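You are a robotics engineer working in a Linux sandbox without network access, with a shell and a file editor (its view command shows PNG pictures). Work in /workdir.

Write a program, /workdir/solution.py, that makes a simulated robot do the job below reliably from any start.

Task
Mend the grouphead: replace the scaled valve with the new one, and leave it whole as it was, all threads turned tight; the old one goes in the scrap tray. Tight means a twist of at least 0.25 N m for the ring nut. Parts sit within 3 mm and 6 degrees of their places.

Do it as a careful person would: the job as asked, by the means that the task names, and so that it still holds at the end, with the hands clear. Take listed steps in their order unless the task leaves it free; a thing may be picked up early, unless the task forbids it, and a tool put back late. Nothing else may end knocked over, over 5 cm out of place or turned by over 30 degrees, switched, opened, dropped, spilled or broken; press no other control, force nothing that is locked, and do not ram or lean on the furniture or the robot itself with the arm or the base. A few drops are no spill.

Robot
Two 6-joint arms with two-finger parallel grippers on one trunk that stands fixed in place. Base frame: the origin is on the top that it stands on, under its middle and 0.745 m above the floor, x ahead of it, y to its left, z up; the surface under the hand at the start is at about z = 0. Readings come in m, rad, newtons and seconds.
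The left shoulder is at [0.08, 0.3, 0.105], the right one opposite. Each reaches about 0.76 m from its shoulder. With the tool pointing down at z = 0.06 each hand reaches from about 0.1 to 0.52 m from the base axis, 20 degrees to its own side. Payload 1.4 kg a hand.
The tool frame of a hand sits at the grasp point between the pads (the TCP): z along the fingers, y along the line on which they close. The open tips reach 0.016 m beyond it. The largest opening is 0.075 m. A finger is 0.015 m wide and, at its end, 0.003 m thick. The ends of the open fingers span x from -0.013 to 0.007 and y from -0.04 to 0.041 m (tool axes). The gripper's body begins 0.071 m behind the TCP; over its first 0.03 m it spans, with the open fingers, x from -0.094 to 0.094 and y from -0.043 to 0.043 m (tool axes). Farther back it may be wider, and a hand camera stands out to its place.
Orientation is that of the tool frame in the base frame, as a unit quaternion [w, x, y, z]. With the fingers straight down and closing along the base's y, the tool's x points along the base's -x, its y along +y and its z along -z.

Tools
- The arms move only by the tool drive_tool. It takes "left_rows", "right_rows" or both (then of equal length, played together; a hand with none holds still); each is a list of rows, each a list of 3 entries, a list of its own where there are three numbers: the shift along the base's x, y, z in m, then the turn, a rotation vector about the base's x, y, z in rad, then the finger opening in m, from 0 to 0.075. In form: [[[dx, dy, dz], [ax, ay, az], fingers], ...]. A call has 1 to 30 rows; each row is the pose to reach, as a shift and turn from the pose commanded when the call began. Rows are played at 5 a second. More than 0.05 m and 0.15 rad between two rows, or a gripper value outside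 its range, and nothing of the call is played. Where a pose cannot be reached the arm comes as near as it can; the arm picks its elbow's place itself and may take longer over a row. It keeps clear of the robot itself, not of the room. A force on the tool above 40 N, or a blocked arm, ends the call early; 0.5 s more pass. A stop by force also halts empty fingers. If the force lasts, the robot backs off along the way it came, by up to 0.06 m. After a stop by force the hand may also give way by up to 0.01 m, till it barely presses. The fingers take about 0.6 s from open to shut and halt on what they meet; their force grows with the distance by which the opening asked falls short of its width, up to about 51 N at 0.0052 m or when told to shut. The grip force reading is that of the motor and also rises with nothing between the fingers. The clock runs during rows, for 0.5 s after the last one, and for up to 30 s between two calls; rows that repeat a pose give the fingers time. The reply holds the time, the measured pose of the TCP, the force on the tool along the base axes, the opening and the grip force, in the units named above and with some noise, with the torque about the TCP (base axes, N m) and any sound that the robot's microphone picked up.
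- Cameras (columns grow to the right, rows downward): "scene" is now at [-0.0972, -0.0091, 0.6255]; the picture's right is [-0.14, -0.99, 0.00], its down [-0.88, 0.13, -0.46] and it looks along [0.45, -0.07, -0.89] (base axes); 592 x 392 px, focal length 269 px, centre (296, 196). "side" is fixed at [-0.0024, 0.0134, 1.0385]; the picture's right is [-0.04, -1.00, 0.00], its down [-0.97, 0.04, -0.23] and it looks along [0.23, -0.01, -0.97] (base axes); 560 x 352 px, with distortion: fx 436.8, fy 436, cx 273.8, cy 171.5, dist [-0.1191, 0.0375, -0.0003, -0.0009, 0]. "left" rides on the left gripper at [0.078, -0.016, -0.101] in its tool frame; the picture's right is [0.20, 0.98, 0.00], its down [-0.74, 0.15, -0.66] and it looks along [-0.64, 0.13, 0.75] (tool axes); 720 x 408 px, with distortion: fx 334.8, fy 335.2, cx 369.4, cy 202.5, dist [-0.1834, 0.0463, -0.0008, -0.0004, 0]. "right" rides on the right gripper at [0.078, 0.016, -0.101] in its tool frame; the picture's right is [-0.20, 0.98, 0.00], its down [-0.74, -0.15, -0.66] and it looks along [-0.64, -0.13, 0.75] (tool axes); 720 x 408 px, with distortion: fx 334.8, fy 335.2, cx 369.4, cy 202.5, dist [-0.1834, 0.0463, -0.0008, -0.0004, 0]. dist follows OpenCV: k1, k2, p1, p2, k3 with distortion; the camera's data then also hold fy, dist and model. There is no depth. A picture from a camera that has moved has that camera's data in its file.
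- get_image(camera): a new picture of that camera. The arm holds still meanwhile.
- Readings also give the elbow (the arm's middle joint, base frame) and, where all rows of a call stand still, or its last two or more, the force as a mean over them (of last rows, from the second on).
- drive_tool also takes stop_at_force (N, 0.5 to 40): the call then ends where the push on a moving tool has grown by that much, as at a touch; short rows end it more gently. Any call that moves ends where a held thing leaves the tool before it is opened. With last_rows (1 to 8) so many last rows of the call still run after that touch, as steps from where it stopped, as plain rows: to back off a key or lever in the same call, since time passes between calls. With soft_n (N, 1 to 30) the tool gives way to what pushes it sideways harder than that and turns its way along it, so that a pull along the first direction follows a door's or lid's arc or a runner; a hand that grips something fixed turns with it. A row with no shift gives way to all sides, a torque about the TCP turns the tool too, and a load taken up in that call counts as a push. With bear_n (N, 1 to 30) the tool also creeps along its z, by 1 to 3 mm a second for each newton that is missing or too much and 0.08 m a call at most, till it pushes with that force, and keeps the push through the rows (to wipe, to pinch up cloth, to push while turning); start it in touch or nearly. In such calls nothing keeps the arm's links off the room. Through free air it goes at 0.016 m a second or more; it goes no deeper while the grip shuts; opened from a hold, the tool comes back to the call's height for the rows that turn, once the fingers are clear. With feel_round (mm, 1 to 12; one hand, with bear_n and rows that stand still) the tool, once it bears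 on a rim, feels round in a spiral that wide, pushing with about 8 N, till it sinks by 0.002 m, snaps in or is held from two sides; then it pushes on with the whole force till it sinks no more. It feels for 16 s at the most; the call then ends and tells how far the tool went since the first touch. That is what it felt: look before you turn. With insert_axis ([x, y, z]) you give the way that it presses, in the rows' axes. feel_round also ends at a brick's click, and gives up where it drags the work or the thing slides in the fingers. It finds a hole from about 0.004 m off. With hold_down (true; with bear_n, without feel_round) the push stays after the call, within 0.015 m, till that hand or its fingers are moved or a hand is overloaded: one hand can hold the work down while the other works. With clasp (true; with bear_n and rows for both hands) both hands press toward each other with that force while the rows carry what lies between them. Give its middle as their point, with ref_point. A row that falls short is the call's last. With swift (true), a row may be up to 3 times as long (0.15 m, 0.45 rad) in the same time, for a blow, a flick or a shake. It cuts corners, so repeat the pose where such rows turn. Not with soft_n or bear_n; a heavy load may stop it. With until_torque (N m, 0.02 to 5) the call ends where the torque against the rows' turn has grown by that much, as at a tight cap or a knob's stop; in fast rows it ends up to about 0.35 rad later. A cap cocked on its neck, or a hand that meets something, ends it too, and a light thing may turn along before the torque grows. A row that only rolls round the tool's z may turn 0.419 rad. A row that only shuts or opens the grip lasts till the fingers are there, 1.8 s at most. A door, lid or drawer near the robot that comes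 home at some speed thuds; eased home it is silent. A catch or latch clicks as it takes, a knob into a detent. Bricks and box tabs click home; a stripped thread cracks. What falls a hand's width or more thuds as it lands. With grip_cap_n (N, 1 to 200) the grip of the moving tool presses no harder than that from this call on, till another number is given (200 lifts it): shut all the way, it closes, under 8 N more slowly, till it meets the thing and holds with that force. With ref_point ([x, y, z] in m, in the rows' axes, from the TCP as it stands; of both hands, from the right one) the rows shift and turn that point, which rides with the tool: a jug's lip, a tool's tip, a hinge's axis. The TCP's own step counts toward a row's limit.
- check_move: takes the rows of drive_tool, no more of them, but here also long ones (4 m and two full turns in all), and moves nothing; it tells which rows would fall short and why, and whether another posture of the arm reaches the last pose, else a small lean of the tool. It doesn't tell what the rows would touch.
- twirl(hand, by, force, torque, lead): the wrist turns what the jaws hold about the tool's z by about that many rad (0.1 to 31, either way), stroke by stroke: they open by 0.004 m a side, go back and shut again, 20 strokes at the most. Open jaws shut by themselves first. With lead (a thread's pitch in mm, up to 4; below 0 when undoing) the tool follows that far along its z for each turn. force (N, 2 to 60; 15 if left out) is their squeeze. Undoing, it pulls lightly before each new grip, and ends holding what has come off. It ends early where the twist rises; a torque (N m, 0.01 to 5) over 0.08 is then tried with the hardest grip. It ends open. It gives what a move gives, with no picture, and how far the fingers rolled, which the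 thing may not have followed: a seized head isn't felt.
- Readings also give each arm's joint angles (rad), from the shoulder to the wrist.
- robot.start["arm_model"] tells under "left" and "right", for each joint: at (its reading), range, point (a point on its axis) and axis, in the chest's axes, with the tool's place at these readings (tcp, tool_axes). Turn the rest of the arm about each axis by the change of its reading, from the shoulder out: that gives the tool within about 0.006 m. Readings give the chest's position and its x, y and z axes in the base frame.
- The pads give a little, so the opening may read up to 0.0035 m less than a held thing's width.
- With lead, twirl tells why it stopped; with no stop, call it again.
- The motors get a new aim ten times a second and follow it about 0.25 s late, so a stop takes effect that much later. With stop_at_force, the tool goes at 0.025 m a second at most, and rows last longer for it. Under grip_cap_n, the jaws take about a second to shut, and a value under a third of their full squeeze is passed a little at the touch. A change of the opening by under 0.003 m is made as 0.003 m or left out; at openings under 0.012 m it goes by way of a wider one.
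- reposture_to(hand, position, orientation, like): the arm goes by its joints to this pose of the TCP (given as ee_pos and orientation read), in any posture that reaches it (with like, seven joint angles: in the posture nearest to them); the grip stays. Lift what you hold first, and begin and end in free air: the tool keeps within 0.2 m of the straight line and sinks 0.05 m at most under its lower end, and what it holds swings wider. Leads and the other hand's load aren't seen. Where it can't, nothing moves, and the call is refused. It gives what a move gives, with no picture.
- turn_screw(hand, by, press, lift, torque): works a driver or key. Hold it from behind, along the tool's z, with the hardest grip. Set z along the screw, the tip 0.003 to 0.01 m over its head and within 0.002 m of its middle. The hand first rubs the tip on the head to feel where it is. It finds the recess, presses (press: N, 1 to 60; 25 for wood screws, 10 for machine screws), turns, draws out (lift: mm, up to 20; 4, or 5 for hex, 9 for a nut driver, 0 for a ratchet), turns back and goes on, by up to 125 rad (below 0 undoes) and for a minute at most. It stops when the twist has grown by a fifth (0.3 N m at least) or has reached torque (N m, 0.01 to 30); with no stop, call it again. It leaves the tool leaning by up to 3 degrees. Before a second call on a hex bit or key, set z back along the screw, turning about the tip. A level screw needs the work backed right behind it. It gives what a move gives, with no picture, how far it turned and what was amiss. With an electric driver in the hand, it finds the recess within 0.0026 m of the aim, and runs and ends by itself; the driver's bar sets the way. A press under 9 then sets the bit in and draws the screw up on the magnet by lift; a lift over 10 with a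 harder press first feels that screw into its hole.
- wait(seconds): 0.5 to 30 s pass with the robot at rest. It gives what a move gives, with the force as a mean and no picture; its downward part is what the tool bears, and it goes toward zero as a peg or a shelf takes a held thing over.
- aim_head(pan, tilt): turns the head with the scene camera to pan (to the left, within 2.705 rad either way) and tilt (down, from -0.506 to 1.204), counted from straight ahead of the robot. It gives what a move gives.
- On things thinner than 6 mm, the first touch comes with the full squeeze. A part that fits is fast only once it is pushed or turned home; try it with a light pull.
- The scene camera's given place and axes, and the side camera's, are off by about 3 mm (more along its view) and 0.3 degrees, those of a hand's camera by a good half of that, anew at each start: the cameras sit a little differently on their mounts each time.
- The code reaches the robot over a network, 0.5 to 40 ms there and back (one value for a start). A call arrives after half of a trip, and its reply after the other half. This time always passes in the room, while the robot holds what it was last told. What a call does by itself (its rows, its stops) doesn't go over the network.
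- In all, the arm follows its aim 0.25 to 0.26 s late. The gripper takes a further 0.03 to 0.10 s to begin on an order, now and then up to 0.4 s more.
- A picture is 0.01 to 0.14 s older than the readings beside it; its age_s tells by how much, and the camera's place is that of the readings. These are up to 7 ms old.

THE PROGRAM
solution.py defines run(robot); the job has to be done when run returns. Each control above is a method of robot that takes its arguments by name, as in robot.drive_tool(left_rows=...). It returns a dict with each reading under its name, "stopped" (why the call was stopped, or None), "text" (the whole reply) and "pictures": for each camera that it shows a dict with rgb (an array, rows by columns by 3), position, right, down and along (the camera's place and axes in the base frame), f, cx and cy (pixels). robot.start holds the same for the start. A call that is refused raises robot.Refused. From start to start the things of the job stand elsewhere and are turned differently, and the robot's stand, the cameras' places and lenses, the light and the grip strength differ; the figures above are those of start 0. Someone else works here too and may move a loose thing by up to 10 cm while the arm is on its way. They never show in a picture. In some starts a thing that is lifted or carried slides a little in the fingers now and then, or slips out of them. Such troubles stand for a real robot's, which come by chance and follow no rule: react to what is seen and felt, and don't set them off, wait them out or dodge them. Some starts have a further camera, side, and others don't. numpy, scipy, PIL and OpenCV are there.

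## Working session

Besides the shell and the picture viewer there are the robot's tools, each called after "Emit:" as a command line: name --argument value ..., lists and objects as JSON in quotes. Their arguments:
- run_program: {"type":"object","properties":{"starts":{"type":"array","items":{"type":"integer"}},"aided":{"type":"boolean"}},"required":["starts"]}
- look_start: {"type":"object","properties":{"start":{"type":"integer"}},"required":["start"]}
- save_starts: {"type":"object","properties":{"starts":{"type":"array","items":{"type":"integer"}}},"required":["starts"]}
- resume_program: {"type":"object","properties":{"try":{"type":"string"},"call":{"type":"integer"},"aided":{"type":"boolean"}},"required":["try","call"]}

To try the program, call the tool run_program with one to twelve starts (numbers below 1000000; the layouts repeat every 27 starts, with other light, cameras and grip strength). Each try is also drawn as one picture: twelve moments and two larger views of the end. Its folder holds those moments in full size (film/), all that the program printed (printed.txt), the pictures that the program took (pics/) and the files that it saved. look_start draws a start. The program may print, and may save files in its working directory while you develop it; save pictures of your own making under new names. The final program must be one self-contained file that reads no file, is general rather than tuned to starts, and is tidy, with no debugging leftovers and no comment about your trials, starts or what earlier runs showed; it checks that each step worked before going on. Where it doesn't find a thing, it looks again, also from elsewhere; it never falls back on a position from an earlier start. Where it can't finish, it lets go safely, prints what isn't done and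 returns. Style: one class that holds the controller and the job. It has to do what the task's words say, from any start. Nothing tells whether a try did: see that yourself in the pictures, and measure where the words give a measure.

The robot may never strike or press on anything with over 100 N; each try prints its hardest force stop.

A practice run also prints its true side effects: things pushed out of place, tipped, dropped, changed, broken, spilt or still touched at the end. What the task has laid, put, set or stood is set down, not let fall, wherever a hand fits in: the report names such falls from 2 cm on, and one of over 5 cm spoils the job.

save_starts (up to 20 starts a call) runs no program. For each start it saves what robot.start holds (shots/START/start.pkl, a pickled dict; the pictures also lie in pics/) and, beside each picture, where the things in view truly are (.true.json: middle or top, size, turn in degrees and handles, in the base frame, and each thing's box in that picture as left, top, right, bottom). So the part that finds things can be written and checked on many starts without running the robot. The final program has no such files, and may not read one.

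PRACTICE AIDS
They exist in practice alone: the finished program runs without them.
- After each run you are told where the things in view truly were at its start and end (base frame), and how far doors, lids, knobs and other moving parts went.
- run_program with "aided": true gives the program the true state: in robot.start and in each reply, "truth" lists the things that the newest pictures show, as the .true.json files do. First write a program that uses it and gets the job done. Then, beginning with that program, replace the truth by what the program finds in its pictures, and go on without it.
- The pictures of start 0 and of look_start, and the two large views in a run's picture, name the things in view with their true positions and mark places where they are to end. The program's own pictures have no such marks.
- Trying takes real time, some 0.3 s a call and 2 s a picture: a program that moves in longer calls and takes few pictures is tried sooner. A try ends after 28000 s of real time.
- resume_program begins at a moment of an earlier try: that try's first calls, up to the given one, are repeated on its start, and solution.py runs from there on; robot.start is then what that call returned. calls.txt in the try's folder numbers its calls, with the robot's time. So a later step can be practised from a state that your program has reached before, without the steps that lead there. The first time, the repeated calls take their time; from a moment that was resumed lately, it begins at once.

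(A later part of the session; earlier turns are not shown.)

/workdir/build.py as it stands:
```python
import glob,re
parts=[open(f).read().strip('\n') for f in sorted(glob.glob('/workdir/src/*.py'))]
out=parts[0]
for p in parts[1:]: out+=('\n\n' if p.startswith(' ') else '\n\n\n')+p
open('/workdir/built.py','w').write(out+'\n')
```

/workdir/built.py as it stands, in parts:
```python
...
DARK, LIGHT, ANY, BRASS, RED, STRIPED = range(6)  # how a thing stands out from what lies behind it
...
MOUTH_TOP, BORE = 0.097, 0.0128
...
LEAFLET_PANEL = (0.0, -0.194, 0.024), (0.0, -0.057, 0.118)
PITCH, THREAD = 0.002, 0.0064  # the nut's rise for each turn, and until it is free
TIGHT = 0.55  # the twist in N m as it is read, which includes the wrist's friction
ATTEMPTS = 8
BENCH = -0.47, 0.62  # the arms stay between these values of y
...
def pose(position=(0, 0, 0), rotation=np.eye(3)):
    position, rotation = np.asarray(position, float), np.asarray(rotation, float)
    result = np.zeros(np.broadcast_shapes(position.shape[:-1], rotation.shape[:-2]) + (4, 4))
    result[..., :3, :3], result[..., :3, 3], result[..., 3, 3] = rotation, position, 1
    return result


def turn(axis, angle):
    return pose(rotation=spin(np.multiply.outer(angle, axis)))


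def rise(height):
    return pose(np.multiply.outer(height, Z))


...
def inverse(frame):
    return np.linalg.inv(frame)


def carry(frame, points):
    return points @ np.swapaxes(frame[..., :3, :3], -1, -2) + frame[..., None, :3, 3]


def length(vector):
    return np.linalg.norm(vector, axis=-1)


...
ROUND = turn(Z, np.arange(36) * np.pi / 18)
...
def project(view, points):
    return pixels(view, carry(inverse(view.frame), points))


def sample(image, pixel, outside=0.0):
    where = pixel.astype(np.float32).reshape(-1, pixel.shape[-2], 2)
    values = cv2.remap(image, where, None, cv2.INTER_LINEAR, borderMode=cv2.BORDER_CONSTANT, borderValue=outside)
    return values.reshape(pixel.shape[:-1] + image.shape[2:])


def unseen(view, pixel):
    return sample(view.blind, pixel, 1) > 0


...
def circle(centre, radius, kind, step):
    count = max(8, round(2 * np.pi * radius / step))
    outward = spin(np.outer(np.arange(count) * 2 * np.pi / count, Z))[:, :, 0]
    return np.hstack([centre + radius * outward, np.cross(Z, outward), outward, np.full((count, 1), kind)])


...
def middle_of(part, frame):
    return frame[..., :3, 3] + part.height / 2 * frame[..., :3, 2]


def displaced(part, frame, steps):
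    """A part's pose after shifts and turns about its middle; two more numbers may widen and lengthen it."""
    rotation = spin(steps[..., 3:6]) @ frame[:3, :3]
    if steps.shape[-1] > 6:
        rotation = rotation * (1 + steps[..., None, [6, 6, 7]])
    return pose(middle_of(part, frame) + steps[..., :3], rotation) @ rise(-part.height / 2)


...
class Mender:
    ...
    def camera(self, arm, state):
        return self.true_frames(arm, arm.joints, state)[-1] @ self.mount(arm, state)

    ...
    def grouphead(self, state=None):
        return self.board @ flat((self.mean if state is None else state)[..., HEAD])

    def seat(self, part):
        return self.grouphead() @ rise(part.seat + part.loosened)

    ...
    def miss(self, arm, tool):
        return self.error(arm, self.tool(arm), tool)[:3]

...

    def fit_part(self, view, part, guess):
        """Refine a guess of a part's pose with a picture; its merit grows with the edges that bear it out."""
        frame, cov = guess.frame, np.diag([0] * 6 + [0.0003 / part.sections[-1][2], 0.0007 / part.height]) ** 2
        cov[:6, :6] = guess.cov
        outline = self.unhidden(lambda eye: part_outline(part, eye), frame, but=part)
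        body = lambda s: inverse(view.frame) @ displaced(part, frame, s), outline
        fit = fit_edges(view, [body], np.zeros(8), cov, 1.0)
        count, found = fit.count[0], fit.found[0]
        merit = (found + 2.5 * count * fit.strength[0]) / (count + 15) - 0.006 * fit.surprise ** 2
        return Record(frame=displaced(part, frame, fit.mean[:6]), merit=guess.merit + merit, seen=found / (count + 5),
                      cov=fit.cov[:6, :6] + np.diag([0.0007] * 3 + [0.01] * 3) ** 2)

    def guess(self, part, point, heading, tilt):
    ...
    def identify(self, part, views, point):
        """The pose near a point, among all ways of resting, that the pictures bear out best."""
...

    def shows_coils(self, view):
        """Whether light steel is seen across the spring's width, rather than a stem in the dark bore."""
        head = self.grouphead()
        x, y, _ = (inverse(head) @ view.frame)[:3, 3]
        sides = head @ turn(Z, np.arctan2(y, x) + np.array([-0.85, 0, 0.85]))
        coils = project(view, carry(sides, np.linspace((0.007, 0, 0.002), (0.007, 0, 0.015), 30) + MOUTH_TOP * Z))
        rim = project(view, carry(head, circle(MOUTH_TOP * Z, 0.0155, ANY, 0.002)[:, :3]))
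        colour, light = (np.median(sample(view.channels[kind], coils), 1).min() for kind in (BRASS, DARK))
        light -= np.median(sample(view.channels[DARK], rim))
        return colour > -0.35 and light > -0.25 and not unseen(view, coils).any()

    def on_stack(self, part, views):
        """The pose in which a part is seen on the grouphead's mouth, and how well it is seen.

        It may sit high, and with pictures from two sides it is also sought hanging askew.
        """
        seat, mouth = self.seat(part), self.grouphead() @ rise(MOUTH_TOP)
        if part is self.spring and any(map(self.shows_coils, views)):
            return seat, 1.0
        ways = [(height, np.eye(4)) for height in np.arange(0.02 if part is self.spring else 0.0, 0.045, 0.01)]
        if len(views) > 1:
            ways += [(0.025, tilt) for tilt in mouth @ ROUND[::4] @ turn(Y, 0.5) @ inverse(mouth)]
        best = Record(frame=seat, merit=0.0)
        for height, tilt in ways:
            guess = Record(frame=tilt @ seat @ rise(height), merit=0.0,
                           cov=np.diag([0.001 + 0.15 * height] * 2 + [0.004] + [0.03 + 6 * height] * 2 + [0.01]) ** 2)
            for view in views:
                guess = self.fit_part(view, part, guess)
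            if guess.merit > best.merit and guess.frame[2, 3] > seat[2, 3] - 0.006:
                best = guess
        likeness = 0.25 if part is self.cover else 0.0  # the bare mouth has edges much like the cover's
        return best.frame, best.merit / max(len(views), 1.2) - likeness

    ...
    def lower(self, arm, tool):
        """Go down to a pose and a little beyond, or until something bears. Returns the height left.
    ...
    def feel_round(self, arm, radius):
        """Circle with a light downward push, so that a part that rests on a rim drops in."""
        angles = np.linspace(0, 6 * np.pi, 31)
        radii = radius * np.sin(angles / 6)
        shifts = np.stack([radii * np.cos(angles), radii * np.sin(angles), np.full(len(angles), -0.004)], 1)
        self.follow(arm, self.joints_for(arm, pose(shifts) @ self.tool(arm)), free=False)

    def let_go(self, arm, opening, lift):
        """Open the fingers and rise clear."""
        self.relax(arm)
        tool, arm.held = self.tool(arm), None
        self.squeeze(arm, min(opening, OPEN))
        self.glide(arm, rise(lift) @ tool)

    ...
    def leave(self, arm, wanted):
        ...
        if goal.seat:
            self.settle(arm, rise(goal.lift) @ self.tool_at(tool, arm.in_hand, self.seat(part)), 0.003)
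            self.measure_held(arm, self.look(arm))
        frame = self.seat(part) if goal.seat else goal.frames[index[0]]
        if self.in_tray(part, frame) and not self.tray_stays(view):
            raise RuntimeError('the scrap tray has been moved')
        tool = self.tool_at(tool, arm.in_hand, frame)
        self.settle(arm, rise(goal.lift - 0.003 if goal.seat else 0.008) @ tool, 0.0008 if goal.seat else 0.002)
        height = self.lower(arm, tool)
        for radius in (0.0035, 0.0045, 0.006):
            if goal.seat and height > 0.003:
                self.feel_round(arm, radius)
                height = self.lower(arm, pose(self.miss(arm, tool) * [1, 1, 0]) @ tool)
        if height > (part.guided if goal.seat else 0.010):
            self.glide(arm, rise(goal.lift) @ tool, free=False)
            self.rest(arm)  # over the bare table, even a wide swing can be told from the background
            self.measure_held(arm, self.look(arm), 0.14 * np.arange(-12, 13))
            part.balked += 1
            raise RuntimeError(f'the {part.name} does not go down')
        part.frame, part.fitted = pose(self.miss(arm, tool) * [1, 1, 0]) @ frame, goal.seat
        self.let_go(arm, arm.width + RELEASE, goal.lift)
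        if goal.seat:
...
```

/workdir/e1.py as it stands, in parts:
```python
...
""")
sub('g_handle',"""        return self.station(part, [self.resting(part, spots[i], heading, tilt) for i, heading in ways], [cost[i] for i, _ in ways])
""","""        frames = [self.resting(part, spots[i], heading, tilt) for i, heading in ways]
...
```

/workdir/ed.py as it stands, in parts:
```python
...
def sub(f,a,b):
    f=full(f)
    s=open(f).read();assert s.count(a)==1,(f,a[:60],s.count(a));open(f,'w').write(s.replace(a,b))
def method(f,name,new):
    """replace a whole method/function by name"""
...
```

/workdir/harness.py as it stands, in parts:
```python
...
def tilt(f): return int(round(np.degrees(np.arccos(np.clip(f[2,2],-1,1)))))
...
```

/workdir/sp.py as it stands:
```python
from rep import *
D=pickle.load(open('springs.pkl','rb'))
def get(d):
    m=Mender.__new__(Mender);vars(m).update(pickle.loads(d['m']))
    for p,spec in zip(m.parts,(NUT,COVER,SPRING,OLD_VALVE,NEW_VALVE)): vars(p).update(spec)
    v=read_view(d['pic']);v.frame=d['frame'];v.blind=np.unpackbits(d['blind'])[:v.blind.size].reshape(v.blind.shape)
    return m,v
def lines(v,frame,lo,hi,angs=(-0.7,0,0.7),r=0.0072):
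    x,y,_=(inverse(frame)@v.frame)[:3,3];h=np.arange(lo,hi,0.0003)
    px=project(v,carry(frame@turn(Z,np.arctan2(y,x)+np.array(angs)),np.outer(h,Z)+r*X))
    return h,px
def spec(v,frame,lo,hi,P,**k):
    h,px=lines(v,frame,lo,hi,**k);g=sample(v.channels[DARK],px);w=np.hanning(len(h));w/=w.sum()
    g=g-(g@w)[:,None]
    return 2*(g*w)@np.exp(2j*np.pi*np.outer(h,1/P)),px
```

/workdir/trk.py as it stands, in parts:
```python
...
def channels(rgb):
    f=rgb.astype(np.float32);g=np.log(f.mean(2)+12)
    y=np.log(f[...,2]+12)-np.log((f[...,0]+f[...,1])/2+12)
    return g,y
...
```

```bash
cd /workdir; cat > t5.py <<'E'
from sp import *
import itertools,sys
def coils(view, frame, low=0.004, high=0.034):
    x, y, _ = (inverse(frame) @ view.frame)[:3, 3]
    heights = np.arange(low, high, 0.0003)
    pixel = project(view, carry(frame @ turn(Z, np.arctan2(y, x)), np.outer(heights, Z) + 0.0072 * X))
    window = np.hanning(len(heights))*~unseen(view,pixel); window /= np.hanning(len(heights)).sum()
    light = sample(view.channels[DARK], pixel)
    light=light - light @ window/max(window.sum(),1e-6)
    return 2 * np.abs(light * window @ np.exp(2j * np.pi * np.outer(heights, 1/np.array([0.0039,0.0041,0.0043])))).max()
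if __name__=='__main__':
  G={}
  for d in D:
    if d['l'].startswith(' near') and 'valve spring' in d['l']: G.setdefault((d['run'],d['l']),[]).append(d)
  print(len(G))
  for k,((run,l),ds) in enumerate(G.items()):
    if k%2!=int(sys.argv[1]): continue
    mv=[get(d) for d in ds];m=mv[-1][0];views=[v for _,v in mv]
    import re
    pt=np.array([float(x) for x in re.search(r'\[(.*?)\]',l).group(1).split()])/1000
    r=m.identify(m.spring,views,pt);off=length(middle_of(m.spring,r.frame)-ds[-1]['c'])
    print(run,ds[-1]['n'],len(views),f'dist {length((pt-ds[-1]["c"])[:2])*1000:.0f} off {off*1000:.1f} tilt {tilt(r.frame)}/{ds[-1]["tilt"]} merit {r.merit/max(len(views),1.2):.2f}',[round(float(coils(v,r.frame)),3) for v in views],flush=True)
E
(OMP_NUM_THREADS=1 python t5.py 0 > tmp/a0.txt 2>&1 &  OMP_NUM_THREADS=1 python t5.py 1 > tmp/a1.txt 2>&1; wait); cat tmp/a0.txt tmp/a1.txt | sort -k8 -n
```

```text
164
164
(29, 158) 371 2 dist 5 off 0.7 tilt 3/0 merit 0.84 [0.257, 0.345]
(26, 111) 233 2 dist 8 off 0.8 tilt 0/0 merit 0.94 [0.149, 0.208]
(29, 154) 246 2 dist 6 off 0.9 tilt 1/0 merit 1.03 [0.216, 0.226]
(29, 158) 385 2 dist 3 off 1.0 tilt 3/0 merit 0.97 [0.297, 0.473]
(29, 160) 282 2 dist 1 off 1.0 tilt 2/0 merit 0.86 [0.141, 0.091]
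(29, 161) 272 2 dist 2 off 1.0 tilt 2/0 merit 0.73 [0.089, 0.131]
(29, 162) 417 2 dist 3 off 1.1 tilt 2/0 merit 0.64 [0.091, 0.089]
(29, 162) 282 2 dist 2 off 1.2 tilt 3/0 merit 0.56 [0.062, 0.112]
(29, 160) 262 2 dist 4 off 1.3 tilt 3/0 merit 0.76 [0.128, 0.099]
(26, 126) 227 2 dist 4 off 1.5 tilt 1/0 merit 0.84 [0.097, 0.097]
(29, 152) 282 2 dist 2 off 1.5 tilt 2/0 merit 0.97 [0.275, 0.095]
(29, 156) 286 2 dist 4 off 1.5 tilt 1/0 merit 1.02 [0.144, 0.096]
(29, 153) 256 2 dist 5 off 1.6 tilt 1/0 merit 1.01 [0.234, 0.256]
(29, 161) 262 2 dist 4 off 1.6 tilt 1/0 merit 0.77 [0.066, 0.137]
(29, 159) 258 2 dist 6 off 1.7 tilt 1/0 merit 0.99 [0.225, 0.309]
(29, 162) 489 2 dist 1 off 1.7 tilt 4/0 merit 0.66 [0.054, 0.143]
(29, 162) 264 2 dist 2 off 2.0 tilt 3/0 merit 0.54 [0.068, 0.088]
(29, 162) 345 2 dist 2 off 2.1 tilt 5/0 merit 0.58 [0.055, 0.098]
(29, 164) 287 2 dist 3 off 2.6 tilt 2/0 merit 0.94 [0.224, 0.161]
(29, 158) 375 2 dist 61 off 65.9 tilt 88/0 merit 0.12 [0.056, 0.026]
(26, 126) 252 2 dist 74 off 68.9 tilt 90/0 merit 0.16 [0.004, 0.018]
(29, 161) 277 1 dist 100 off 70.0 tilt 89/0 merit 0.32 [0.016]
(29, 158) 184 1 dist 53 off 75.1 tilt 0/0 merit 0.00 [0.03]
(29, 158) 228 1 dist 53 off 75.1 tilt 0/0 merit 0.00 [0.039]
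(26, 131) 244 1 dist 53 off 75.3 tilt 0/0 merit 0.00 [0.02]
(26, 126) 260 2 dist 78 off 76.3 tilt 91/0 merit 0.43 [0.006, 0.014]
(29, 158) 242 1 dist 41 off 76.4 tilt 3/0 merit 0.26 [0.051]
(26, 126) 231 2 dist 76 off 78.1 tilt 91/0 merit 0.07 [0.016, 0.065]
(29, 162) 499 1 dist 79 off 78.7 tilt 91/0 merit 0.65 [0.006]
(29, 160) 266 2 dist 75 off 79.2 tilt 2/0 merit 0.08 [0.015, 0.003]
(29, 162) 427 1 dist 96 off 81.5 tilt 91/0 merit 0.66 [0.002]
(29, 161) 258 2 dist 93 off 82.2 tilt 88/0 merit 0.33 [0.016, 0.043]
(29, 162) 355 1 dist 95 off 84.3 tilt 91/0 merit 0.63 [0.004]
(29, 158) 239 1 dist 35 off 85.2 tilt 91/0 merit 0.39 [0.009]
(26, 131) 258 1 dist 37 off 85.3 tilt 89/0 merit 0.39 [0.014]
(29, 158) 201 1 dist 44 off 86.2 tilt 89/0 merit 0.38 [0.004]
(29, 158) 195 1 dist 35 off 87.1 tilt 91/0 merit 0.38 [0.006]
(29, 158) 245 1 dist 44 off 87.2 tilt 91/0 merit 0.38 [0.008]
(26, 131) 260 1 dist 46 off 87.3 tilt 91/0 merit 0.38 [0.021]
(29, 158) 203 1 dist 47 off 93.4 tilt 89/0 merit 0.35 [0.01]
(29, 158) 247 1 dist 47 off 94.6 tilt 90/0 merit 0.33 [0.013]
(29, 162) 503 2 dist 85 off 95.7 tilt 91/0 merit 0.74 [0.013, 0.006]
(29, 158) 198 1 dist 41 off 96.5 tilt 90/0 merit 0.29 [0.029]
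(29, 162) 287 2 dist 85 off 96.5 tilt 90/0 merit 0.72 [0.005, 0.004]
(29, 162) 268 2 dist 79 off 96.7 tilt 90/0 merit 0.00 [0.046, 0.004]
(29, 162) 359 2 dist 85 off 98.2 tilt 90/0 merit 0.71 [0.009, 0.009]
(29, 161) 275 1 dist 93 off 98.7 tilt 8/0 merit 0.22 [0.009]
(29, 161) 279 1 dist 134 off 98.8 tilt 6/0 merit 0.39 [0.014]
(29, 162) 431 2 dist 85 off 103.3 tilt 90/0 merit 0.71 [0.005, 0.005]
(29, 161) 264 1 dist 103 off 103.5 tilt 0/0 merit 0.00 [0.006]
(29, 162) 273 2 dist 108 off 111.0 tilt 90/0 merit 0.36 [0.005, 0.004]
(29, 160) 272 2 dist 97 off 125.4 tilt 85/0 merit 0.19 [0.001, 0.003]
(29, 162) 368 2 dist 144 off 129.9 tilt 92/0 merit 0.60 [0.005, 0.009]
(29, 162) 293 2 dist 144 off 130.4 tilt 91/0 merit 0.60 [0.006, 0.002]
(29, 162) 512 2 dist 144 off 131.1 tilt 91/0 merit 0.60 [0.004, 0.01]
(29, 162) 440 2 dist 144 off 132.0 tilt 91/0 merit 0.60 [0.003, 0.005]
(29, 161) 289 1 dist 156 off 141.8 tilt 92/0 merit 0.33 [0.009]
(29, 162) 362 1 dist 151 off 143.0 tilt 89/0 merit 0.32 [0.004]
(29, 162) 506 1 dist 151 off 144.0 tilt 90/0 merit 0.32 [0.004]
(29, 162) 296 1 dist 151 off 144.2 tilt 89/0 merit 0.32 [0.005]
(29, 162) 434 1 dist 151 off 144.3 tilt 88/0 merit 0.43 [0.009]
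(26, 126) 242 2 dist 113 off 146.1 tilt 91/0 merit 0.26 [0.005, 0.004]
(29, 158) 206 1 dist 92 off 146.3 tilt 89/0 merit 0.41 [0.002]
(29, 162) 305 1 dist 178 off 146.3 tilt 89/0 merit 0.34 [0.008]
(29, 158) 250 1 dist 92 off 146.4 tilt 90/0 merit 0.41 [0.002]
(26, 131) 270 1 dist 118 off 146.5 tilt 89/0 merit 0.40 [0.005]
(29, 158) 231 1 dist 104 off 146.6 tilt 90/0 merit 0.40 [0.002]
(29, 158) 192 1 dist 104 off 146.9 tilt 89/0 merit 0.40 [0.001]
(29, 161) 267 1 dist 147 off 147.2 tilt 89/0 merit 0.31 [0.091]
(26, 131) 262 1 dist 88 off 149.9 tilt 88/0 merit 0.39 [0.004]
(29, 161) 283 2 dist 141 off 151.7 tilt 89/0 merit 0.44 [0.004, 0.005]
(29, 158) 256 1 dist 99 off 152.4 tilt 89/0 merit 0.28 [0.004]
(29, 158) 212 1 dist 99 off 153.8 tilt 89/0 merit 0.28 [0.002]
(26, 126) 263 1 dist 140 off 154.2 tilt 1/0 merit 0.34 [0.01]
(29, 161) 291 1 dist 157 off 154.3 tilt 92/0 merit 0.39 [0.004]
(26, 126) 246 2 dist 120 off 155.1 tilt 91/0 merit 0.41 [0.008, 0.008]
(26, 126) 281 2 dist 189 off 155.4 tilt 2/0 merit 0.29 [0.018, 0.003]
(29, 158) 253 1 dist 96 off 155.5 tilt 92/0 merit 0.34 [0.013]
(29, 158) 209 1 dist 96 off 155.6 tilt 92/0 merit 0.38 [0.006]
(26, 131) 273 1 dist 120 off 155.9 tilt 92/0 merit 0.38 [0.009]
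(26, 131) 265 1 dist 91 off 156.0 tilt 92/0 merit 0.36 [0.007]
(29, 158) 216 2 dist 128 off 156.7 tilt 90/0 merit 0.25 [0.004, 0.011]
(29, 158) 260 2 dist 128 off 156.8 tilt 91/0 merit 0.25 [0.008, 0.008]
(29, 158) 220 2 dist 157 off 156.9 tilt 92/0 merit 0.40 [0.006, 0.008]
(29, 158) 264 2 dist 157 off 157.2 tilt 92/0 merit 0.39 [0.006, 0.004]
(26, 131) 268 1 dist 95 off 157.6 tilt 89/0 merit 0.28 [0.004]
(29, 162) 425 1 dist 168 off 157.9 tilt 92/0 merit 0.38 [0.003]
(26, 131) 276 1 dist 123 off 158.3 tilt 89/0 merit 0.40 [0.009]
(29, 162) 299 1 dist 174 off 158.9 tilt 90/0 merit 0.61 [0.004]
(29, 162) 497 1 dist 170 off 159.0 tilt 92/0 merit 0.39 [0.005]
(29, 162) 515 1 dist 179 off 159.4 tilt 91/0 merit 0.39 [0.004]
(29, 162) 530 1 dist 178 off 160.0 tilt 0/0 merit 0.19 [0.011]
(29, 162) 307 1 dist 179 off 160.3 tilt 91/0 merit 0.39 [0.001]
(29, 162) 386 1 dist 178 off 161.3 tilt 91/0 merit 0.17 [0.006]
(29, 162) 353 1 dist 170 off 161.7 tilt 3/0 merit 0.40 [0.002]
(26, 126) 269 1 dist 164 off 163.9 tilt 0/0 merit 0.00 [0.006]
(29, 162) 458 1 dist 178 off 163.9 tilt 3/0 merit 0.25 [0.018]
(29, 162) 446 1 dist 174 off 164.6 tilt 90/0 merit 0.61 [0.006]
(29, 162) 518 1 dist 174 off 164.6 tilt 90/0 merit 0.57 [0.009]
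(29, 162) 413 2 dist 168 off 165.1 tilt 91/0 merit 0.37 [0.007, 0.012]
(29, 162) 485 2 dist 168 off 165.3 tilt 92/0 merit 0.37 [0.01, 0.014]
(29, 162) 341 2 dist 168 off 165.4 tilt 91/0 merit 0.38 [0.008, 0.012]
(26, 126) 255 1 dist 145 off 165.5 tilt 90/0 merit 0.29 [0.006]
(29, 162) 278 2 dist 162 off 165.5 tilt 92/0 merit 0.30 [0.006, 0.029]
(29, 162) 374 1 dist 174 off 165.6 tilt 91/0 merit 0.58 [0.008]
(26, 126) 266 1 dist 162 off 168.9 tilt 92/0 merit 0.40 [0.008]
(29, 162) 310 1 dist 188 off 177.1 tilt 1/0 merit 0.12 [0.004]
(29, 162) 468 1 dist 188 off 177.4 tilt 1/0 merit 0.14 [0.009]
(26, 126) 275 1 dist 167 off 178.2 tilt 89/0 merit 0.38 [0.038]
(29, 162) 532 1 dist 188 off 179.3 tilt 2/0 merit 0.15 [0.006]
(29, 162) 371 1 dist 179 off 179.5 tilt 3/0 merit 0.40 [0.003]
(29, 161) 286 1 dist 153 off 179.6 tilt 89/0 merit 0.33 [0.011]
(29, 161) 294 1 dist 157 off 183.4 tilt 91/0 merit 0.37 [0.02]
(29, 162) 443 1 dist 179 off 184.9 tilt 3/0 merit 0.40 [0.001]
(26, 131) 249 2 dist 173 off 188.1 tilt 7/0 merit 0.10 [0.022, 0.006]
(29, 162) 382 1 dist 204 off 188.8 tilt 13/0 merit 0.34 [0.011]
(29, 162) 396 1 dist 188 off 188.9 tilt 1/0 merit 0.14 [0.008]
(26, 126) 272 1 dist 183 off 190.5 tilt 91/0 merit 0.40 [0.007]
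(29, 162) 303 2 dist 176 off 191.1 tilt 92/0 merit 0.26 [0.005, 0.003]
(29, 161) 297 1 dist 176 off 191.7 tilt 92/0 merit 0.40 [0.007]
(29, 162) 400 2 dist 176 off 192.9 tilt 87/0 merit 0.29 [0.013, 0.011]
(29, 162) 544 2 dist 176 off 193.9 tilt 2/0 merit 0.15 [0.005, 0.033]
(29, 158) 189 2 dist 180 off 194.9 tilt 91/0 merit 0.08 [0.007, 0.005]
(29, 162) 449 1 dist 208 off 196.8 tilt 91/0 merit 0.40 [0.006]
(29, 162) 319 1 dist 208 off 197.8 tilt 91/0 merit 0.40 [0.004]
(29, 161) 299 1 dist 181 off 199.2 tilt 9/0 merit 0.37 [0.001]
(26, 131) 256 2 dist 192 off 199.5 tilt 92/0 merit 0.56 [0.017, 0.006]
(29, 158) 236 2 dist 184 off 201.6 tilt 89/0 merit 0.04 [0.053, 0.045]
(29, 162) 472 2 dist 176 off 202.2 tilt 91/0 merit 0.31 [0.006, 0.006]
(29, 162) 377 1 dist 208 off 206.7 tilt 91/0 merit 0.40 [0.002]
(29, 162) 521 1 dist 208 off 209.1 tilt 91/0 merit 0.40 [0.006]
(29, 162) 314 1 dist 204 off 213.0 tilt 87/0 merit 0.34 [0.003]
(29, 162) 323 1 dist 234 off 214.9 tilt 89/0 merit 0.64 [0.004]
(26, 131) 242 2 dist 204 off 215.4 tilt 8/0 merit 0.37 [0.02, 0.013]
(29, 162) 526 1 dist 204 off 218.3 tilt 88/0 merit 0.29 [0.003]
(29, 162) 454 1 dist 204 off 219.3 tilt 88/0 merit 0.33 [0.002]
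(29, 162) 539 1 dist 234 off 219.3 tilt 88/0 merit 0.63 [0.003]
(26, 126) 285 1 dist 206 off 222.0 tilt 92/0 merit 0.39 [0.007]
(29, 161) 301 1 dist 198 off 222.2 tilt 91/0 merit 0.40 [0.007]
(29, 162) 330 1 dist 238 off 238.3 tilt 91/0 merit 0.40 [0.002]
(29, 161) 306 2 dist 220 off 248.1 tilt 91/0 merit 0.30 [0.027, 0.017]
(29, 162) 393 1 dist 234 off 250.3 tilt 88/0 merit 0.62 [0.007]
(29, 162) 465 1 dist 234 off 252.0 tilt 89/0 merit 0.61 [0.004]
(26, 126) 291 2 dist 231 off 253.3 tilt 90/0 merit 0.25 [0.004, 0.008]
(29, 162) 389 1 dist 238 off 256.4 tilt 91/0 merit 0.40 [0.003]
(29, 162) 535 1 dist 238 off 259.8 tilt 91/0 merit 0.40 [0.002]
(29, 161) 310 2 dist 246 off 262.3 tilt 22/0 merit 0.33 [0.004, 0.001]
(29, 162) 327 1 dist 237 off 262.3 tilt 90/0 merit 0.35 [0.008]
(29, 162) 475 1 dist 237 off 262.4 tilt 90/0 merit 0.34 [0.017]
(29, 162) 403 1 dist 237 off 262.5 tilt 90/0 merit 0.36 [0.009]
(29, 162) 547 1 dist 237 off 262.8 tilt 89/0 merit 0.34 [0.009]
(29, 162) 461 1 dist 238 off 263.6 tilt 91/0 merit 0.40 [0.006]
(29, 162) 333 1 dist 244 off 269.2 tilt 91/0 merit 0.40 [0.008]
(29, 162) 477 1 dist 244 off 270.8 tilt 91/0 merit 0.39 [0.01]
(29, 162) 405 1 dist 244 off 271.3 tilt 91/0 merit 0.39 [0.008]
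(29, 162) 549 1 dist 244 off 271.5 tilt 91/0 merit 0.39 [0.01]
(26, 126) 295 2 dist 254 off 281.4 tilt 90/0 merit 0.37 [0.012, 0.008]
(29, 161) 314 2 dist 274 off 281.7 tilt 98/0 merit 0.62 [0.026, 0.014]
(26, 126) 236 2 dist 313 off 313.3 tilt 90/0 merit 0.39 [0.001, 0.002]
(29, 158) 380 2 dist 327 off 323.5 tilt 6/0 merit 0.38 [0.024, 0.009]
(29, 160) 277 2 dist 347 off 331.7 tilt 90/0 merit 0.35 [0.008, 0.006]
(29, 162) 422 2 dist 409 off 398.0 tilt 6/0 merit 0.31 [0.026, 0.056]
(29, 162) 350 2 dist 409 off 438.4 tilt 87/0 merit 0.23 [0.006, 0.003]
(29, 162) 494 2 dist 409 off 440.1 tilt 88/0 merit 0.21 [0.004, 0.004]
```

```bash
cd /workdir; cat ed.py; for r in 024 025 026 027 029; do for d in runs/${r}_start*; do f=$d/dbg.txt; [ -f $f ] || f=$d/printed.txt; n=$(grep -c "cover does not go down" $f); echo -n "$(basename $d):$n "; done; echo; done
```

```text
def full(f): return f if '/' in f else f'src/{f}.py'
def sub(f,a,b):
    f=full(f)
    s=open(f).read();assert s.count(a)==1,(f,a[:60],s.count(a));open(f,'w').write(s.replace(a,b))
def method(f,name,new):
    """replace a whole method/function by name"""
    import re;f=full(f)
    s=open(f).read();m=re.search(r'^( *)def '+name+r'\(',s,re.M);assert m,name;ind=m.group(1)
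    e=re.search(r'\n {0,%d}\S'%len(ind),s[m.end():])
    end=len(s) if not e else m.end()+1+e.start()
    gap='\n\n' if not ind else '\n'
    open(f,'w').write(s[:m.start()]+(new.strip('\n')+'\n'+gap if new.strip() else '')+s[end:])
024_start102:1 024_start105:0 024_start106:0 024_start107:0 024_start56:1 024_start59:0 024_start75:0 024_start78:0 024_start79:0 024_start80:0 024_start83:0 024_start86:0 
025_start112:0 025_start114:0 025_start115:0 025_start116:0 025_start117:0 025_start119:0 025_start120:0 025_start122:0 025_start123:0 025_start124:0 025_start125:0 025_start127:0 
026_start108:0 026_start109:0 026_start111:0 026_start118:0 026_start121:0 026_start126:0 026_start128:0 026_start130:0 026_start131:0 026_start132:0 026_start135:0 026_start136:0 
027_start128:0 
029_start152:2 029_start153:1 029_start154:2 029_start155:0 029_start156:0 029_start157:0 029_start158:0 029_start159:0 029_start160:0 029_start161:1 029_start162:0 029_start164:0 
```

```bash
cd /workdir; for s in 152 153 161; do echo "=== $s"; awk '/== step .* put_in valve cover/{p=1} /== step .* put_in ring nut/{p=0} p' runs/029_start$s/dbg.txt | grep -v "^  look\|^ near" | cut -c1-190 | head -60; done
```

```text
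=== 152
== step 315 put_in valve cover
FAULT ('neg', 'put_in', 'valve cover')
NEG
 on_stack 319 valve cover views 2 merit 0.51 [-3.3  7.7 24. ] err [ -79.3 -187.7   94.2] tilt 29/0
 plan valve cover: left cost 0.24 lean 5 pitch 5 gape 0.055 tip None inhand [ 3.5  0.  38.8] 0.4s
 confirm 321 valve cover 120/157 moved [ 0.8 -0.2  0.4] before err [0.3 1.1 0. ] tilt 0/0 after err [1.1 0.9 0.4] tilt 0/0
  settle 322 n=1 miss [-0.9 -0.  -1.4]
  settle 324 n=2 miss [ 0.   0.2 -0.2]
FAULT ('lift', 'put_in', 'valve cover')
Mishap: the valve cover slipped out of the fingers
 plan valve cover: left cost 0.26 lean 5 pitch 5 gape 0.055 tip None inhand [ 3.5  0.  38.8] 0.6s
 confirm 338 valve cover 114/153 moved [ 0.2 -0.2  0.2] before err [ 0.4 -0.3  2.3] tilt 0/0 after err [ 0.5 -0.5  2.5] tilt 1/0
  settle 339 n=1 miss [-0.6  0.  -0.3]
  settle 340 n=1 miss [-0.4  0.8  0.2]
 held 346 valve cover seen 0.74 foot [-0.2 -0.  -0.5] before err [0.7 1.  2.5] tilt 0/1 after err [0.6 0.9 2.1] tilt 0/1
  settle 346 n=0 miss [ 1.3  0.7 -0.9]
 held 347 valve cover seen 0.78 foot [-0. -0. -0.] before err [0.6 0.9 2. ] tilt 0/1 after err [0.6 0.9 2. ] tilt 0/1
  settle 352 n=5 miss [-0.1 -0.2 -0. ]
 lower 355 valve cover n=3 miss [-0.5  0.5 32.8] F [-4.2, 2.7, 4.3]
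 lower 361 valve cover n=4 miss [-0.  -0.4 20.6] F [2.2, -2.1, 11.3]
 lower 367 valve cover n=4 miss [ 2.5 -1.7 18.3] F [1.7, -2.3, 10.6]
 lower 371 valve cover n=2 miss [-0.5 -0.1 18.1] F [-4.7, 1.8, 5.6]
 held 374 valve cover seen 0.80 foot [-3.9 -3.2  1.8] before err [ 2.5 -0.   2.7] tilt 6/15 after err [ 1.  -1.2  3.9] tilt 13/15
 held 374 valve cover seen 0.79 foot [-4.  -3.2  1.5] before err [ 2.5 -0.   2.7] tilt 6/15 after err [ 1.2 -1.1  3.6] tilt 14/15
 held 374 valve cover seen 0.81 foot [-4.  -3.2  1.5] before err [ 2.5 -0.   2.7] tilt 6/15 after err [ 1.2 -1.   3.5] tilt 14/15
 held 374 valve cover seen 0.82 foot [-4.  -3.2  1.4] before err [ 2.5 -0.   2.7] tilt 6/15 after err [ 1.3 -1.   3.4] tilt 14/15
Mishap: the valve cover does not go down
 held 377 valve cover seen 0.78 foot [-1.   0.2  0. ] before err [1.1 0.9 1.9] tilt 0/1 after err [0.5 1.  1.9] tilt 1/1
  settle 377 n=0 miss [0.  2.7 1.9]
 held 378 valve cover seen 0.77 foot [-0.4  0.1  0.3] before err [0.5 0.9 1.9] tilt 1/1 after err [0.1 1.  2.2] tilt 1/1
  settle 380 n=2 miss [-0.6 -0.4 -0.3]
 lower 384 valve cover n=4 miss [ 1.8 -1.9 33.4] F [1.5, -1.4, 7.2]
 lower 390 valve cover n=4 miss [ 1.3 -0.4 31.8] F [-2.8, 1.8, 8.4]
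 lower 394 valve cover n=2 miss [ 0.3 -0.3 32.4] F [-4.6, 1.2, 4.2]
 lower 398 valve cover n=2 miss [ 0.1 -0.1 32. ] F [-3.3, 2.0, 6.9]
 held 402 valve cover seen 0.54 foot [8.8 7.6 0.9] before err [ 1.  -1.4  4.6] tilt 15/19 after err [3.1 0.5 6.1] tilt 7/19
 held 402 valve cover seen 0.82 foot [-1.1 -0.5  0.6] before err [ 1.  -1.4  4.6] tilt 15/19 after err [ 0.7 -1.3  5. ] tilt 17/19
 held 402 valve cover seen 0.81 foot [-1.1 -0.5  0.7] before err [ 1.  -1.4  4.6] tilt 15/19 after err [ 0.7 -1.3  5. ] tilt 17/19
 held 402 valve cover seen 0.84 foot [-1.1 -0.5  0.6] before err [ 1.  -1.4  4.6] tilt 15/19 after err [ 0.7 -1.3  4.9] tilt 18/19
 held 402 valve cover seen 0.84 foot [-1.1 -0.5  0.6] before err [ 1.  -1.4  4.6] tilt 15/19 after err [ 0.7 -1.3  4.8] tilt 18/19
 held 402 valve cover seen 0.51 foot [-3.7 -3.2  5. ] before err [ 1.  -1.4  4.6] tilt 15/19 after err [ 1.4 -1.2  7.3] tilt 29/19
Mishap: the valve cover does not go down
 held 404 valve cover seen 0.82 foot [ 0.1  0.1 -0.1] before err [-0.1  0.3  2.8] tilt 1/1 after err [-0.1  0.3  2.8] tilt 1/1
  settle 405 n=1 miss [-0.9  1.5  0.3]
 lower 407 valve cover n=2 miss [-1.5 -0.3  1.5] F [1.3, -0.4, 7.3]
 on_stack 414 valve spring views 2 merit 1.00 [0. 0. 0.] err [-1.6  0.7 -0. ] tilt 0/0
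 plan valve cover: left cost 0.28 lean 5 pitch 5 gape 0.055 tip None inhand [ 3.5 -0.  38.8] 1.0s
 confirm 416 valve cover 124/155 moved [1.9 0.1 0.5] before err [-0.5 -0.3  0. ] tilt 0/0 after err [ 1.4 -0.2  0.5] tilt 1/0
  settle 418 n=2 miss [-0.3 -0.5 -0.8]
  settle 422 n=4 miss [-0.9 -0.  -0.1]
 held 428 valve cover seen 0.64 foot [-0.6  0.4  0.9] before err [1.9 0.4 0.4] tilt 0/0 after err [1.4 0.7 1.4] tilt 0/0
  settle 428 n=0 miss [ 0.  -2.7  0.4]
 held 429 valve cover seen 0.65 foot [-0.2  0.1  0.3] before err [1.3 0.6 1.4] tilt 0/0 after err [1.1 0.7 1.7] tilt 0/0
  settle 435 n=6 miss [ 0.5 -0.2 -0.5]
 lower 439 valve cover n=4 miss [-0.5  0.7 32.6] F [2.7, -2.4, 7.6]
 lower 443 valve cover n=2 miss [-0.   0.  32.2] F [-2.6, 2.0, 3.8]
 lower 452 valve cover n=7 miss [-3.   1.8  2.9] F [2.7, -2.3, 3.9]
 on_stack 457 valve cover views 1 merit 0.88 [ 1.8 -0.   3.5] err [1.  0.7 3.4] tilt 3/0
=== 153
== step 287 put_in valve cover
FAULT ('neg', 'put_in', 'valve cover')
NEG
 on_stack 291 valve cover views 2 merit 0.52 [-8.2 11.5 13.1] err [ -76.8 -192.4   84.7] tilt 20/0
 plan valve cover: left cost 0.24 lean 5 pitch 5 gape 0.055 tip None inhand [ 3.5  0.  38.8] 1.1s
 confirm 294 valve cover 126/145 moved [ 2.2 -0.7  0.1] before err [0.5 1.6 0. ] tilt 0/0 after err [2.6 0.9 0.1] tilt 2/0
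  settle 296 n=2 miss [ 0.3 -0.5 -1.3]
  settle 297 n=1 miss [-0.2 -0.5  0.5]
FAULT ('lift', 'put_in', 'valve cover')
Mishap: the valve cover slipped out of the fingers
 plan valve cover: left cost 0.27 lean 5 pitch 6 gape 0.055 tip None inhand [ 3.5  0.  38.8] 0.8s
 confirm 311 valve cover 122/154 moved [-0.1  0.3  0.1] before err [1.  0.4 2.2] tilt 1/0 after err [0.9 0.7 2.3] tilt 1/0
  settle 312 n=1 miss [-0.6  0.3 -1.1]
  settle 313 n=1 miss [ 0.2  0.6 -0.4]
 held 319 valve cover seen 0.73 foot [-0.6  0.5 -0.6] before err [0.6 0.5 2.8] tilt 0/1 after err [0.2 0.8 2.1] tilt 1/1
  settle 319 n=0 miss [-0.4  0.6  0.1]
 held 320 valve cover seen 0.75 foot [-0.1  0.   0.1] before err [0.5 1.  2.1] tilt 1/1 after err [0.4 1.  2.1] tilt 1/1
  settle 325 n=5 miss [-0.3  0.7 -0.4]
 lower 329 valve cover n=4 miss [ 0.1 -0.3 33.7] F [3.9, -4.0, 8.5]
 lower 333 valve cover n=2 miss [-0.7  0.2 33.1] F [-2.7, 1.1, 6.6]
 lower 337 valve cover n=2 miss [-0.4 -0.5 33. ] F [-2.4, 1.4, 6.5]
 lower 343 valve cover n=4 miss [-0.9  0.9 32.1] F [0.0, 0.9, 9.7]
 held 347 valve cover seen 0.61 foot [5.4 5.5 3.4] before err [-0.4 -1.4  3.5] tilt 6/5 after err [ 0.2 -0.3  6.6] tilt 10/5
 held 347 valve cover seen 0.60 foot [5.1 5.3 3. ] before err [-0.4 -1.4  3.5] tilt 6/5 after err [ 0.1 -0.3  6.3] tilt 10/5
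 held 347 valve cover seen 0.85 foot [0.5 0.6 0.8] before err [-0.4 -1.4  3.5] tilt 6/5 after err [-0.3 -1.3  4.4] tilt 4/5
 held 347 valve cover seen 0.85 foot [0.5 0.6 0.7] before err [-0.4 -1.4  3.5] tilt 6/5 after err [-0.3 -1.2  4.3] tilt 4/5
 held 347 valve cover seen 0.85 foot [0.5 0.7 0.5] before err [-0.4 -1.4  3.5] tilt 6/5 after err [-0.2 -1.2  4.1] tilt 5/5
 held 347 valve cover seen 0.85 foot [0.6 0.7 0.5] before err [-0.4 -1.4  3.5] tilt 6/5 after err [-0.2 -1.1  4. ] tilt 5/5
 held 347 valve cover seen 0.84 foot [0.6 0.7 0.3] before err [-0.4 -1.4  3.5] tilt 6/5 after err [-0.1 -1.   3.9] tilt 5/5
Mishap: the valve cover does not go down
 held 350 valve cover seen 0.70 foot [-0.   0.2 -0.1] before err [0.6 1.3 2.1] tilt 1/1 after err [0.6 1.2 2. ] tilt 1/1
  settle 351 n=1 miss [-0.3 -0.  -0. ]
 held 352 valve cover seen 0.77 foot [0.1 0.1 0.1] before err [0.4 1.3 2.9] tilt 1/1 after err [0.4 1.4 3. ] tilt 1/1
  settle 354 n=2 miss [ 0.3 -0.2  1. ]
 lower 361 valve cover n=7 miss [-0.3  0.   2.1] F [1.2, -0.2, 5.1]
 on_stack 366 valve cover views 1 merit 0.84 [ 1.9 -0.6  3.2] err [2.  0.7 3.2] tilt 4/0
=== 161
== step 340 put_in valve cover
 plan valve cover: left cost 0.27 lean 10 pitch 10 gape 0.055 tip None inhand [ 7.   0.  38.4] 0.3s
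 confirm 343 valve cover 120/157 moved [1.  0.3 0.3] before err [ 0.3 -0.5  0. ] tilt 0/0 after err [ 1.3 -0.2  0.3] tilt 0/0
  settle 344 n=1 miss [ 0.5  0.7 -0.4]
  settle 346 n=2 miss [-0.2  0.4 -0.9]
FAULT ('lift', 'put_in', 'valve cover')
Mishap: the valve cover slipped out of the fingers
 plan valve cover: left cost 0.29 lean 10 pitch 11 gape 0.055 tip None inhand [ 7.   0.  38.4] 0.2s
 confirm 366 valve cover 128/160 moved [-0.3  0.2  0.1] before err [ 0.7 -0.4  2. ] tilt 1/0 after err [ 0.4 -0.3  2. ] tilt 0/0
  settle 367 n=1 miss [-0.2 -1.2  1.1]
  settle 369 n=2 miss [ 0.4  0.8 -0.7]
 held 375 valve cover seen 0.56 foot [-0.3  0.8 -0.7] before err [ 0.8 -1.4  2.1] tilt 1/1 after err [ 0.5 -0.9  1.5] tilt 1/1
  settle 375 n=0 miss [ 1.7  0.7 -1.5]
 held 376 valve cover seen 0.63 foot [-0.1  0.2  0.2] before err [ 0.9 -0.4  1.4] tilt 1/1 after err [ 0.8 -0.3  1.6] tilt 1/1
  settle 381 n=5 miss [0.4 0.  0.3]
 lower 385 valve cover n=4 miss [-0.8  0.1 32.9] F [1.2, -1.0, 6.8]
 lower 390 valve cover n=3 miss [ 0.1 -0.2 32.4] F [-1.4, 1.4, 5.7]
 lower 394 valve cover n=2 miss [ 0.3 -0.4 32.4] F [-1.5, 1.8, 5.6]
 lower 400 valve cover n=4 miss [ 0.9 -1.1 21. ] F [-3.0, 2.9, 2.4]
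 held 404 valve cover seen 0.60 foot [ 0.4 -0.2  0.4] before err [ 0.6 -0.5  2.5] tilt 10/10 after err [ 0.5 -0.7  3. ] tilt 9/10
 held 404 valve cover seen 0.62 foot [ 0.4 -0.1  0.2] before err [ 0.6 -0.5  2.5] tilt 10/10 after err [ 0.7 -0.6  2.7] tilt 9/10
 held 404 valve cover seen 0.61 foot [ 0.5 -0.1  0.1] before err [ 0.6 -0.5  2.5] tilt 10/10 after err [ 0.8 -0.6  2.6] tilt 9/10
Mishap: the valve cover does not go down
 held 407 valve cover seen 0.61 foot [-0.2  0.5  0.1] before err [0.6 0.1 2.2] tilt 1/2 after err [0.5 0.3 2.3] tilt 2/2
  settle 408 n=1 miss [ 1.9 -1.9 -2.2]
 held 409 valve cover seen 0.58 foot [-0.1  0.1 -0.2] before err [-0.2  0.3  2.6] tilt 0/1 after err [-0.2  0.3  2.4] tilt 1/1
  settle 411 n=2 miss [-0.3 -0.2  0.5]
 lower 418 valve cover n=7 miss [-0.   0.2  1.7] F [3.1, -2.6, 4.1]
 on_stack 423 valve cover views 1 merit 0.57 [-0.1 -0.   1.8] err [-0.1  0.8  1.8] tilt 0/0
```

```bash
cd /workdir; ls old; for r in 024 025 026 029; do for d in runs/${r}_start*; do f=$d/dbg.txt; [ -f $f ] || f=$d/printed.txt; echo -n "$(basename $d): "; awk '/== step .* put_in valve cover/{p=1} /== step .* put_in ring nut/{p=0} p' $f | grep "^ lower.*cover" | sed 's/.*miss \[\(.*\)\] F.*/\1/' | awk '{printf "%s ", $3}'; echo; done; done
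```

```text
an1.py
an2.py
an3.py
ba.py
built_022.py
built_024.py
built_028.py
src_022b
src_024
src_026
src_028
t1.py
t2.py
024_start102: 20.4 20.3 20.4 20.2 20.8 0.2 
024_start105: 
024_start106: 1.6 
024_start107: 0.6 
024_start56: 32.7 32.5 32.5 32.5 21. 1. 
024_start59: 2.5 
024_start75: 1.3 
024_start78: 1.6 
024_start79: 2.1 
024_start80: 32.9 32.4 1.7 
024_start83: 1. 
024_start86: 34. 21.6 2.5 
025_start112: 20.4 1. 
025_start114: 1.3 
025_start115: 2.1 
025_start116: 1.8 
025_start117: 20.6 1.1 
025_start119: 33.1 32.8 32.8 1.8 
025_start120: 19.6 19.2 0.2 
025_start122: 2.3 
025_start123: 1.3 
025_start124: 1. 
025_start125: 31.5 30.6 31. -0.2 
025_start127: 1.6 
026_start108: 1.6 
026_start109: 20.9 1.4 
026_start111: 17.6 1.7 
026_start118: 2. 
026_start121: 0.5 
026_start126: 
026_start128: 32.4 1.7 
026_start130: 0.8 1.2 
026_start131: 1.6 
026_start132: 2.6 
026_start135: 
026_start136: 1.1 
029_start152: 32.8 20.6 18.3 18.1 33.4 31.8 32.4 32. 1.5 32.6 32.2 2.9 
029_start153: 33.7 33.1 33. 32.1 2.1 
029_start154: 33.4 33. 32.7 32.9 31.4 18.6 18.9 18.8 0.6 33.1 33.1 2.2 
029_start155: 
029_start156: 1.4 
029_start157: 2.2 
029_start158: 32.8 1.8 
029_start159: 2.2 
029_start160: 2.4 
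029_start161: 32.9 32.4 32.4 21. 1.7 
029_start162: 1.6 
029_start164: 21.1 12.8 12.6 1.9 
```

```bash
cd /workdir; cat > e6.py <<'E'
from ed import *
sub('a_head',"PITCH, THREAD = 0.002, 0.0064  # the nut's rise for each turn, and until it is free\n",
"PITCH, THREAD = 0.002, 0.0064  # the nut's rise for each turn, and until it is free\nCOIL = 0.0041  # the spring's rise for each turn\n")
sub('f_find','''    def fit_part(self, view, part, guess):''','''    def ripple(self, view, frame, low=0.004, high=0.034):
        """How strongly the light ripples like the spring's coils, on the side of a pose that faces the camera."""
        x, y, _ = (inverse(frame) @ view.frame)[:3, 3]
        heights = np.arange(low, high, 0.0003)
        pixel = project(view, carry(frame @ turn(Z, np.arctan2(y, x)), np.outer(heights, Z) + 0.0072 * X))
        light, window = sample(view.channels[DARK], pixel), np.hanning(len(heights)) * ~unseen(view, pixel)
        light -= light @ window / (window.sum() + 1e-9)
        return 4 * abs(np.mean(light * window * np.exp(2j * np.pi * heights / COIL)))

    def fit_part(self, view, part, guess):''')
sub('f_find','''        count, found = fit.count[0], fit.found[0]
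        merit = (found + 2.5 * count * fit.strength[0]) / (count + 15) - 0.006 * fit.surprise ** 2
        return Record(frame=displaced(part, frame, fit.mean[:6]), merit=guess.merit + merit, seen=found / (count + 5),
                      cov=fit.cov[:6, :6] + np.diag([0.0007] * 3 + [0.01] * 3) ** 2)
''','''        count, found, frame = fit.count[0], fit.found[0], displaced(part, frame, fit.mean[:6])
        merit = (found + 2.5 * count * fit.strength[0]) / (count + 15) - 0.006 * fit.surprise ** 2
        coils = 4 * min(self.ripple(view, frame), 0.1) - 0.2 if part is self.spring else 0.0
        return Record(frame=frame, merit=guess.merit + merit + coils, seen=found / (count + 5) + max(coils, 0),
                      cov=fit.cov[:6, :6] + np.diag([0.0007] * 3 + [0.01] * 3) ** 2)
''')
method('f_find','shows_coils','''
    def shows_coils(self, view):
        """Whether coils, or light steel across the spring's width, are seen rather than a stem in the dark bore."""
        head = self.grouphead()
        x, y, _ = (inverse(head) @ view.frame)[:3, 3]
        sides = head @ turn(Z, np.arctan2(y, x) + np.array([-0.85, 0, 0.85]))
        coils = project(view, carry(sides, np.linspace((0.007, 0, 0.002), (0.007, 0, 0.015), 30) + MOUTH_TOP * Z))
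        rim = project(view, carry(head, circle(MOUTH_TOP * Z, 0.0155, ANY, 0.002)[:, :3]))
        colour, light = (np.median(sample(view.channels[kind], coils), 1).min() for kind in (BRASS, DARK))
        light -= np.median(sample(view.channels[DARK], rim))
        steel = colour > -0.35 and light > -0.25 and not unseen(view, coils).any()
        return steel or self.ripple(view, self.seat(self.spring), 0.017, 0.036) > 0.12
''')
sub('f_find','''        ways = [(height, np.eye(4)) for height in np.arange(0.02 if part is self.spring else 0.0, 0.045, 0.01)]
        if len(views) > 1:
            ways += [(0.025, tilt) for tilt in mouth @ ROUND[::4] @ turn(Y, 0.5) @ inverse(mouth)]
        best = Record(frame=seat, merit=0.0)
        for height, tilt in ways:
            guess = Record(frame=tilt @ seat @ rise(height), merit=0.0,
''','''        ways = [(height, np.eye(4), 0.0) for height in np.arange(0.02 if part is self.spring else 0.0, 0.045, 0.01)]
        if len(views) > 1:
            ways += [(0.025, tilt, 0.3) for tilt in mouth @ ROUND[::4] @ turn(Y, 0.5) @ inverse(mouth)]
        best = Record(frame=seat, merit=0.0)
        for height, tilt, doubt in ways:
            guess = Record(frame=tilt @ seat @ rise(height), merit=-doubt,
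''')
sub('g_handle','''        height = self.lower(arm, tool)
        for radius in (0.0035, 0.0045, 0.006):
            if goal.seat and height > 0.003:
                self.feel_round(arm, radius)
                height = self.lower(arm, pose(self.miss(arm, tool) * [1, 1, 0]) @ tool)
''','''        height = self.ease_in(arm, tool) if goal.seat else self.lower(arm, tool)
''')
sub('g_handle','''    def let_go(self, arm, opening, lift):''','''    def ease_in(self, arm, tool):
        """Lower the held part to its seat, feeling round ever wider wherever it catches. Returns the height left."""
        height, rounds = self.lower(arm, tool), 0
        while height > 0.003 and rounds < 3:
            self.feel_round(arm, (0.0035, 0.0045, 0.006)[rounds])
            before, height = height, self.lower(arm, pose(self.miss(arm, tool) * [1, 1, 0]) @ tool)
            rounds = rounds + 1 if height > before - 0.005 else 0
        return height

    def let_go(self, arm, opening, lift):''')
E
python e6.py; python build.py; cat lib.py | head -30; awk 'length>120' built.py
```

```text
import glob,pickle,json
_src=''.join(open(f).read() for f in sorted(glob.glob('/workdir/src/*.py')));import linecache;linecache.cache['built']=(len(_src),None,_src.splitlines(True),'built');exec(compile(_src,'built','exec'))
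np.set_printoptions(precision=4,suppress=True,linewidth=200)
def start(n): return pickle.load(open(f'/workdir/shots/{n}/start.pkl','rb'))
def truth(n): return {t['name']:t for f in glob.glob(f'/workdir/shots/{n}/pics/*.true.json') for t in json.load(open(f))['things'] if 'centre' in t}
def bgr(view,sc=2,g=0.75): return cv2.resize((255*(view.rgb[...,::-1]/255.)**g).astype(np.uint8),None,fx=sc,fy=sc,interpolation=cv2.INTER_CUBIC)
def dots(im,px,sc=2,col=(0,255,0)):
    for p in px:
        x,y=np.round((p+.5)*sc-.5).astype(int)
        if 0<=y<im.shape[0]-1 and 0<=x<im.shape[1]-1: im[y:y+2,x:x+2]=col
    return im
def tile(ims,cols,out):
    H=max(i.shape[0] for i in ims);W=max(i.shape[1] for i in ims);M=np.zeros(((len(ims)+cols-1)//cols*H,cols*W,3),np.uint8)
    for k,i in enumerate(ims): M[k//cols*H:k//cols*H+i.shape[0],k%cols*W:k%cols*W+i.shape[1]]=i
    cv2.imwrite(out,M)
def label(im,t): cv2.putText(im,str(t),(4,15),0,0.5,(0,255,0),1);return im
```

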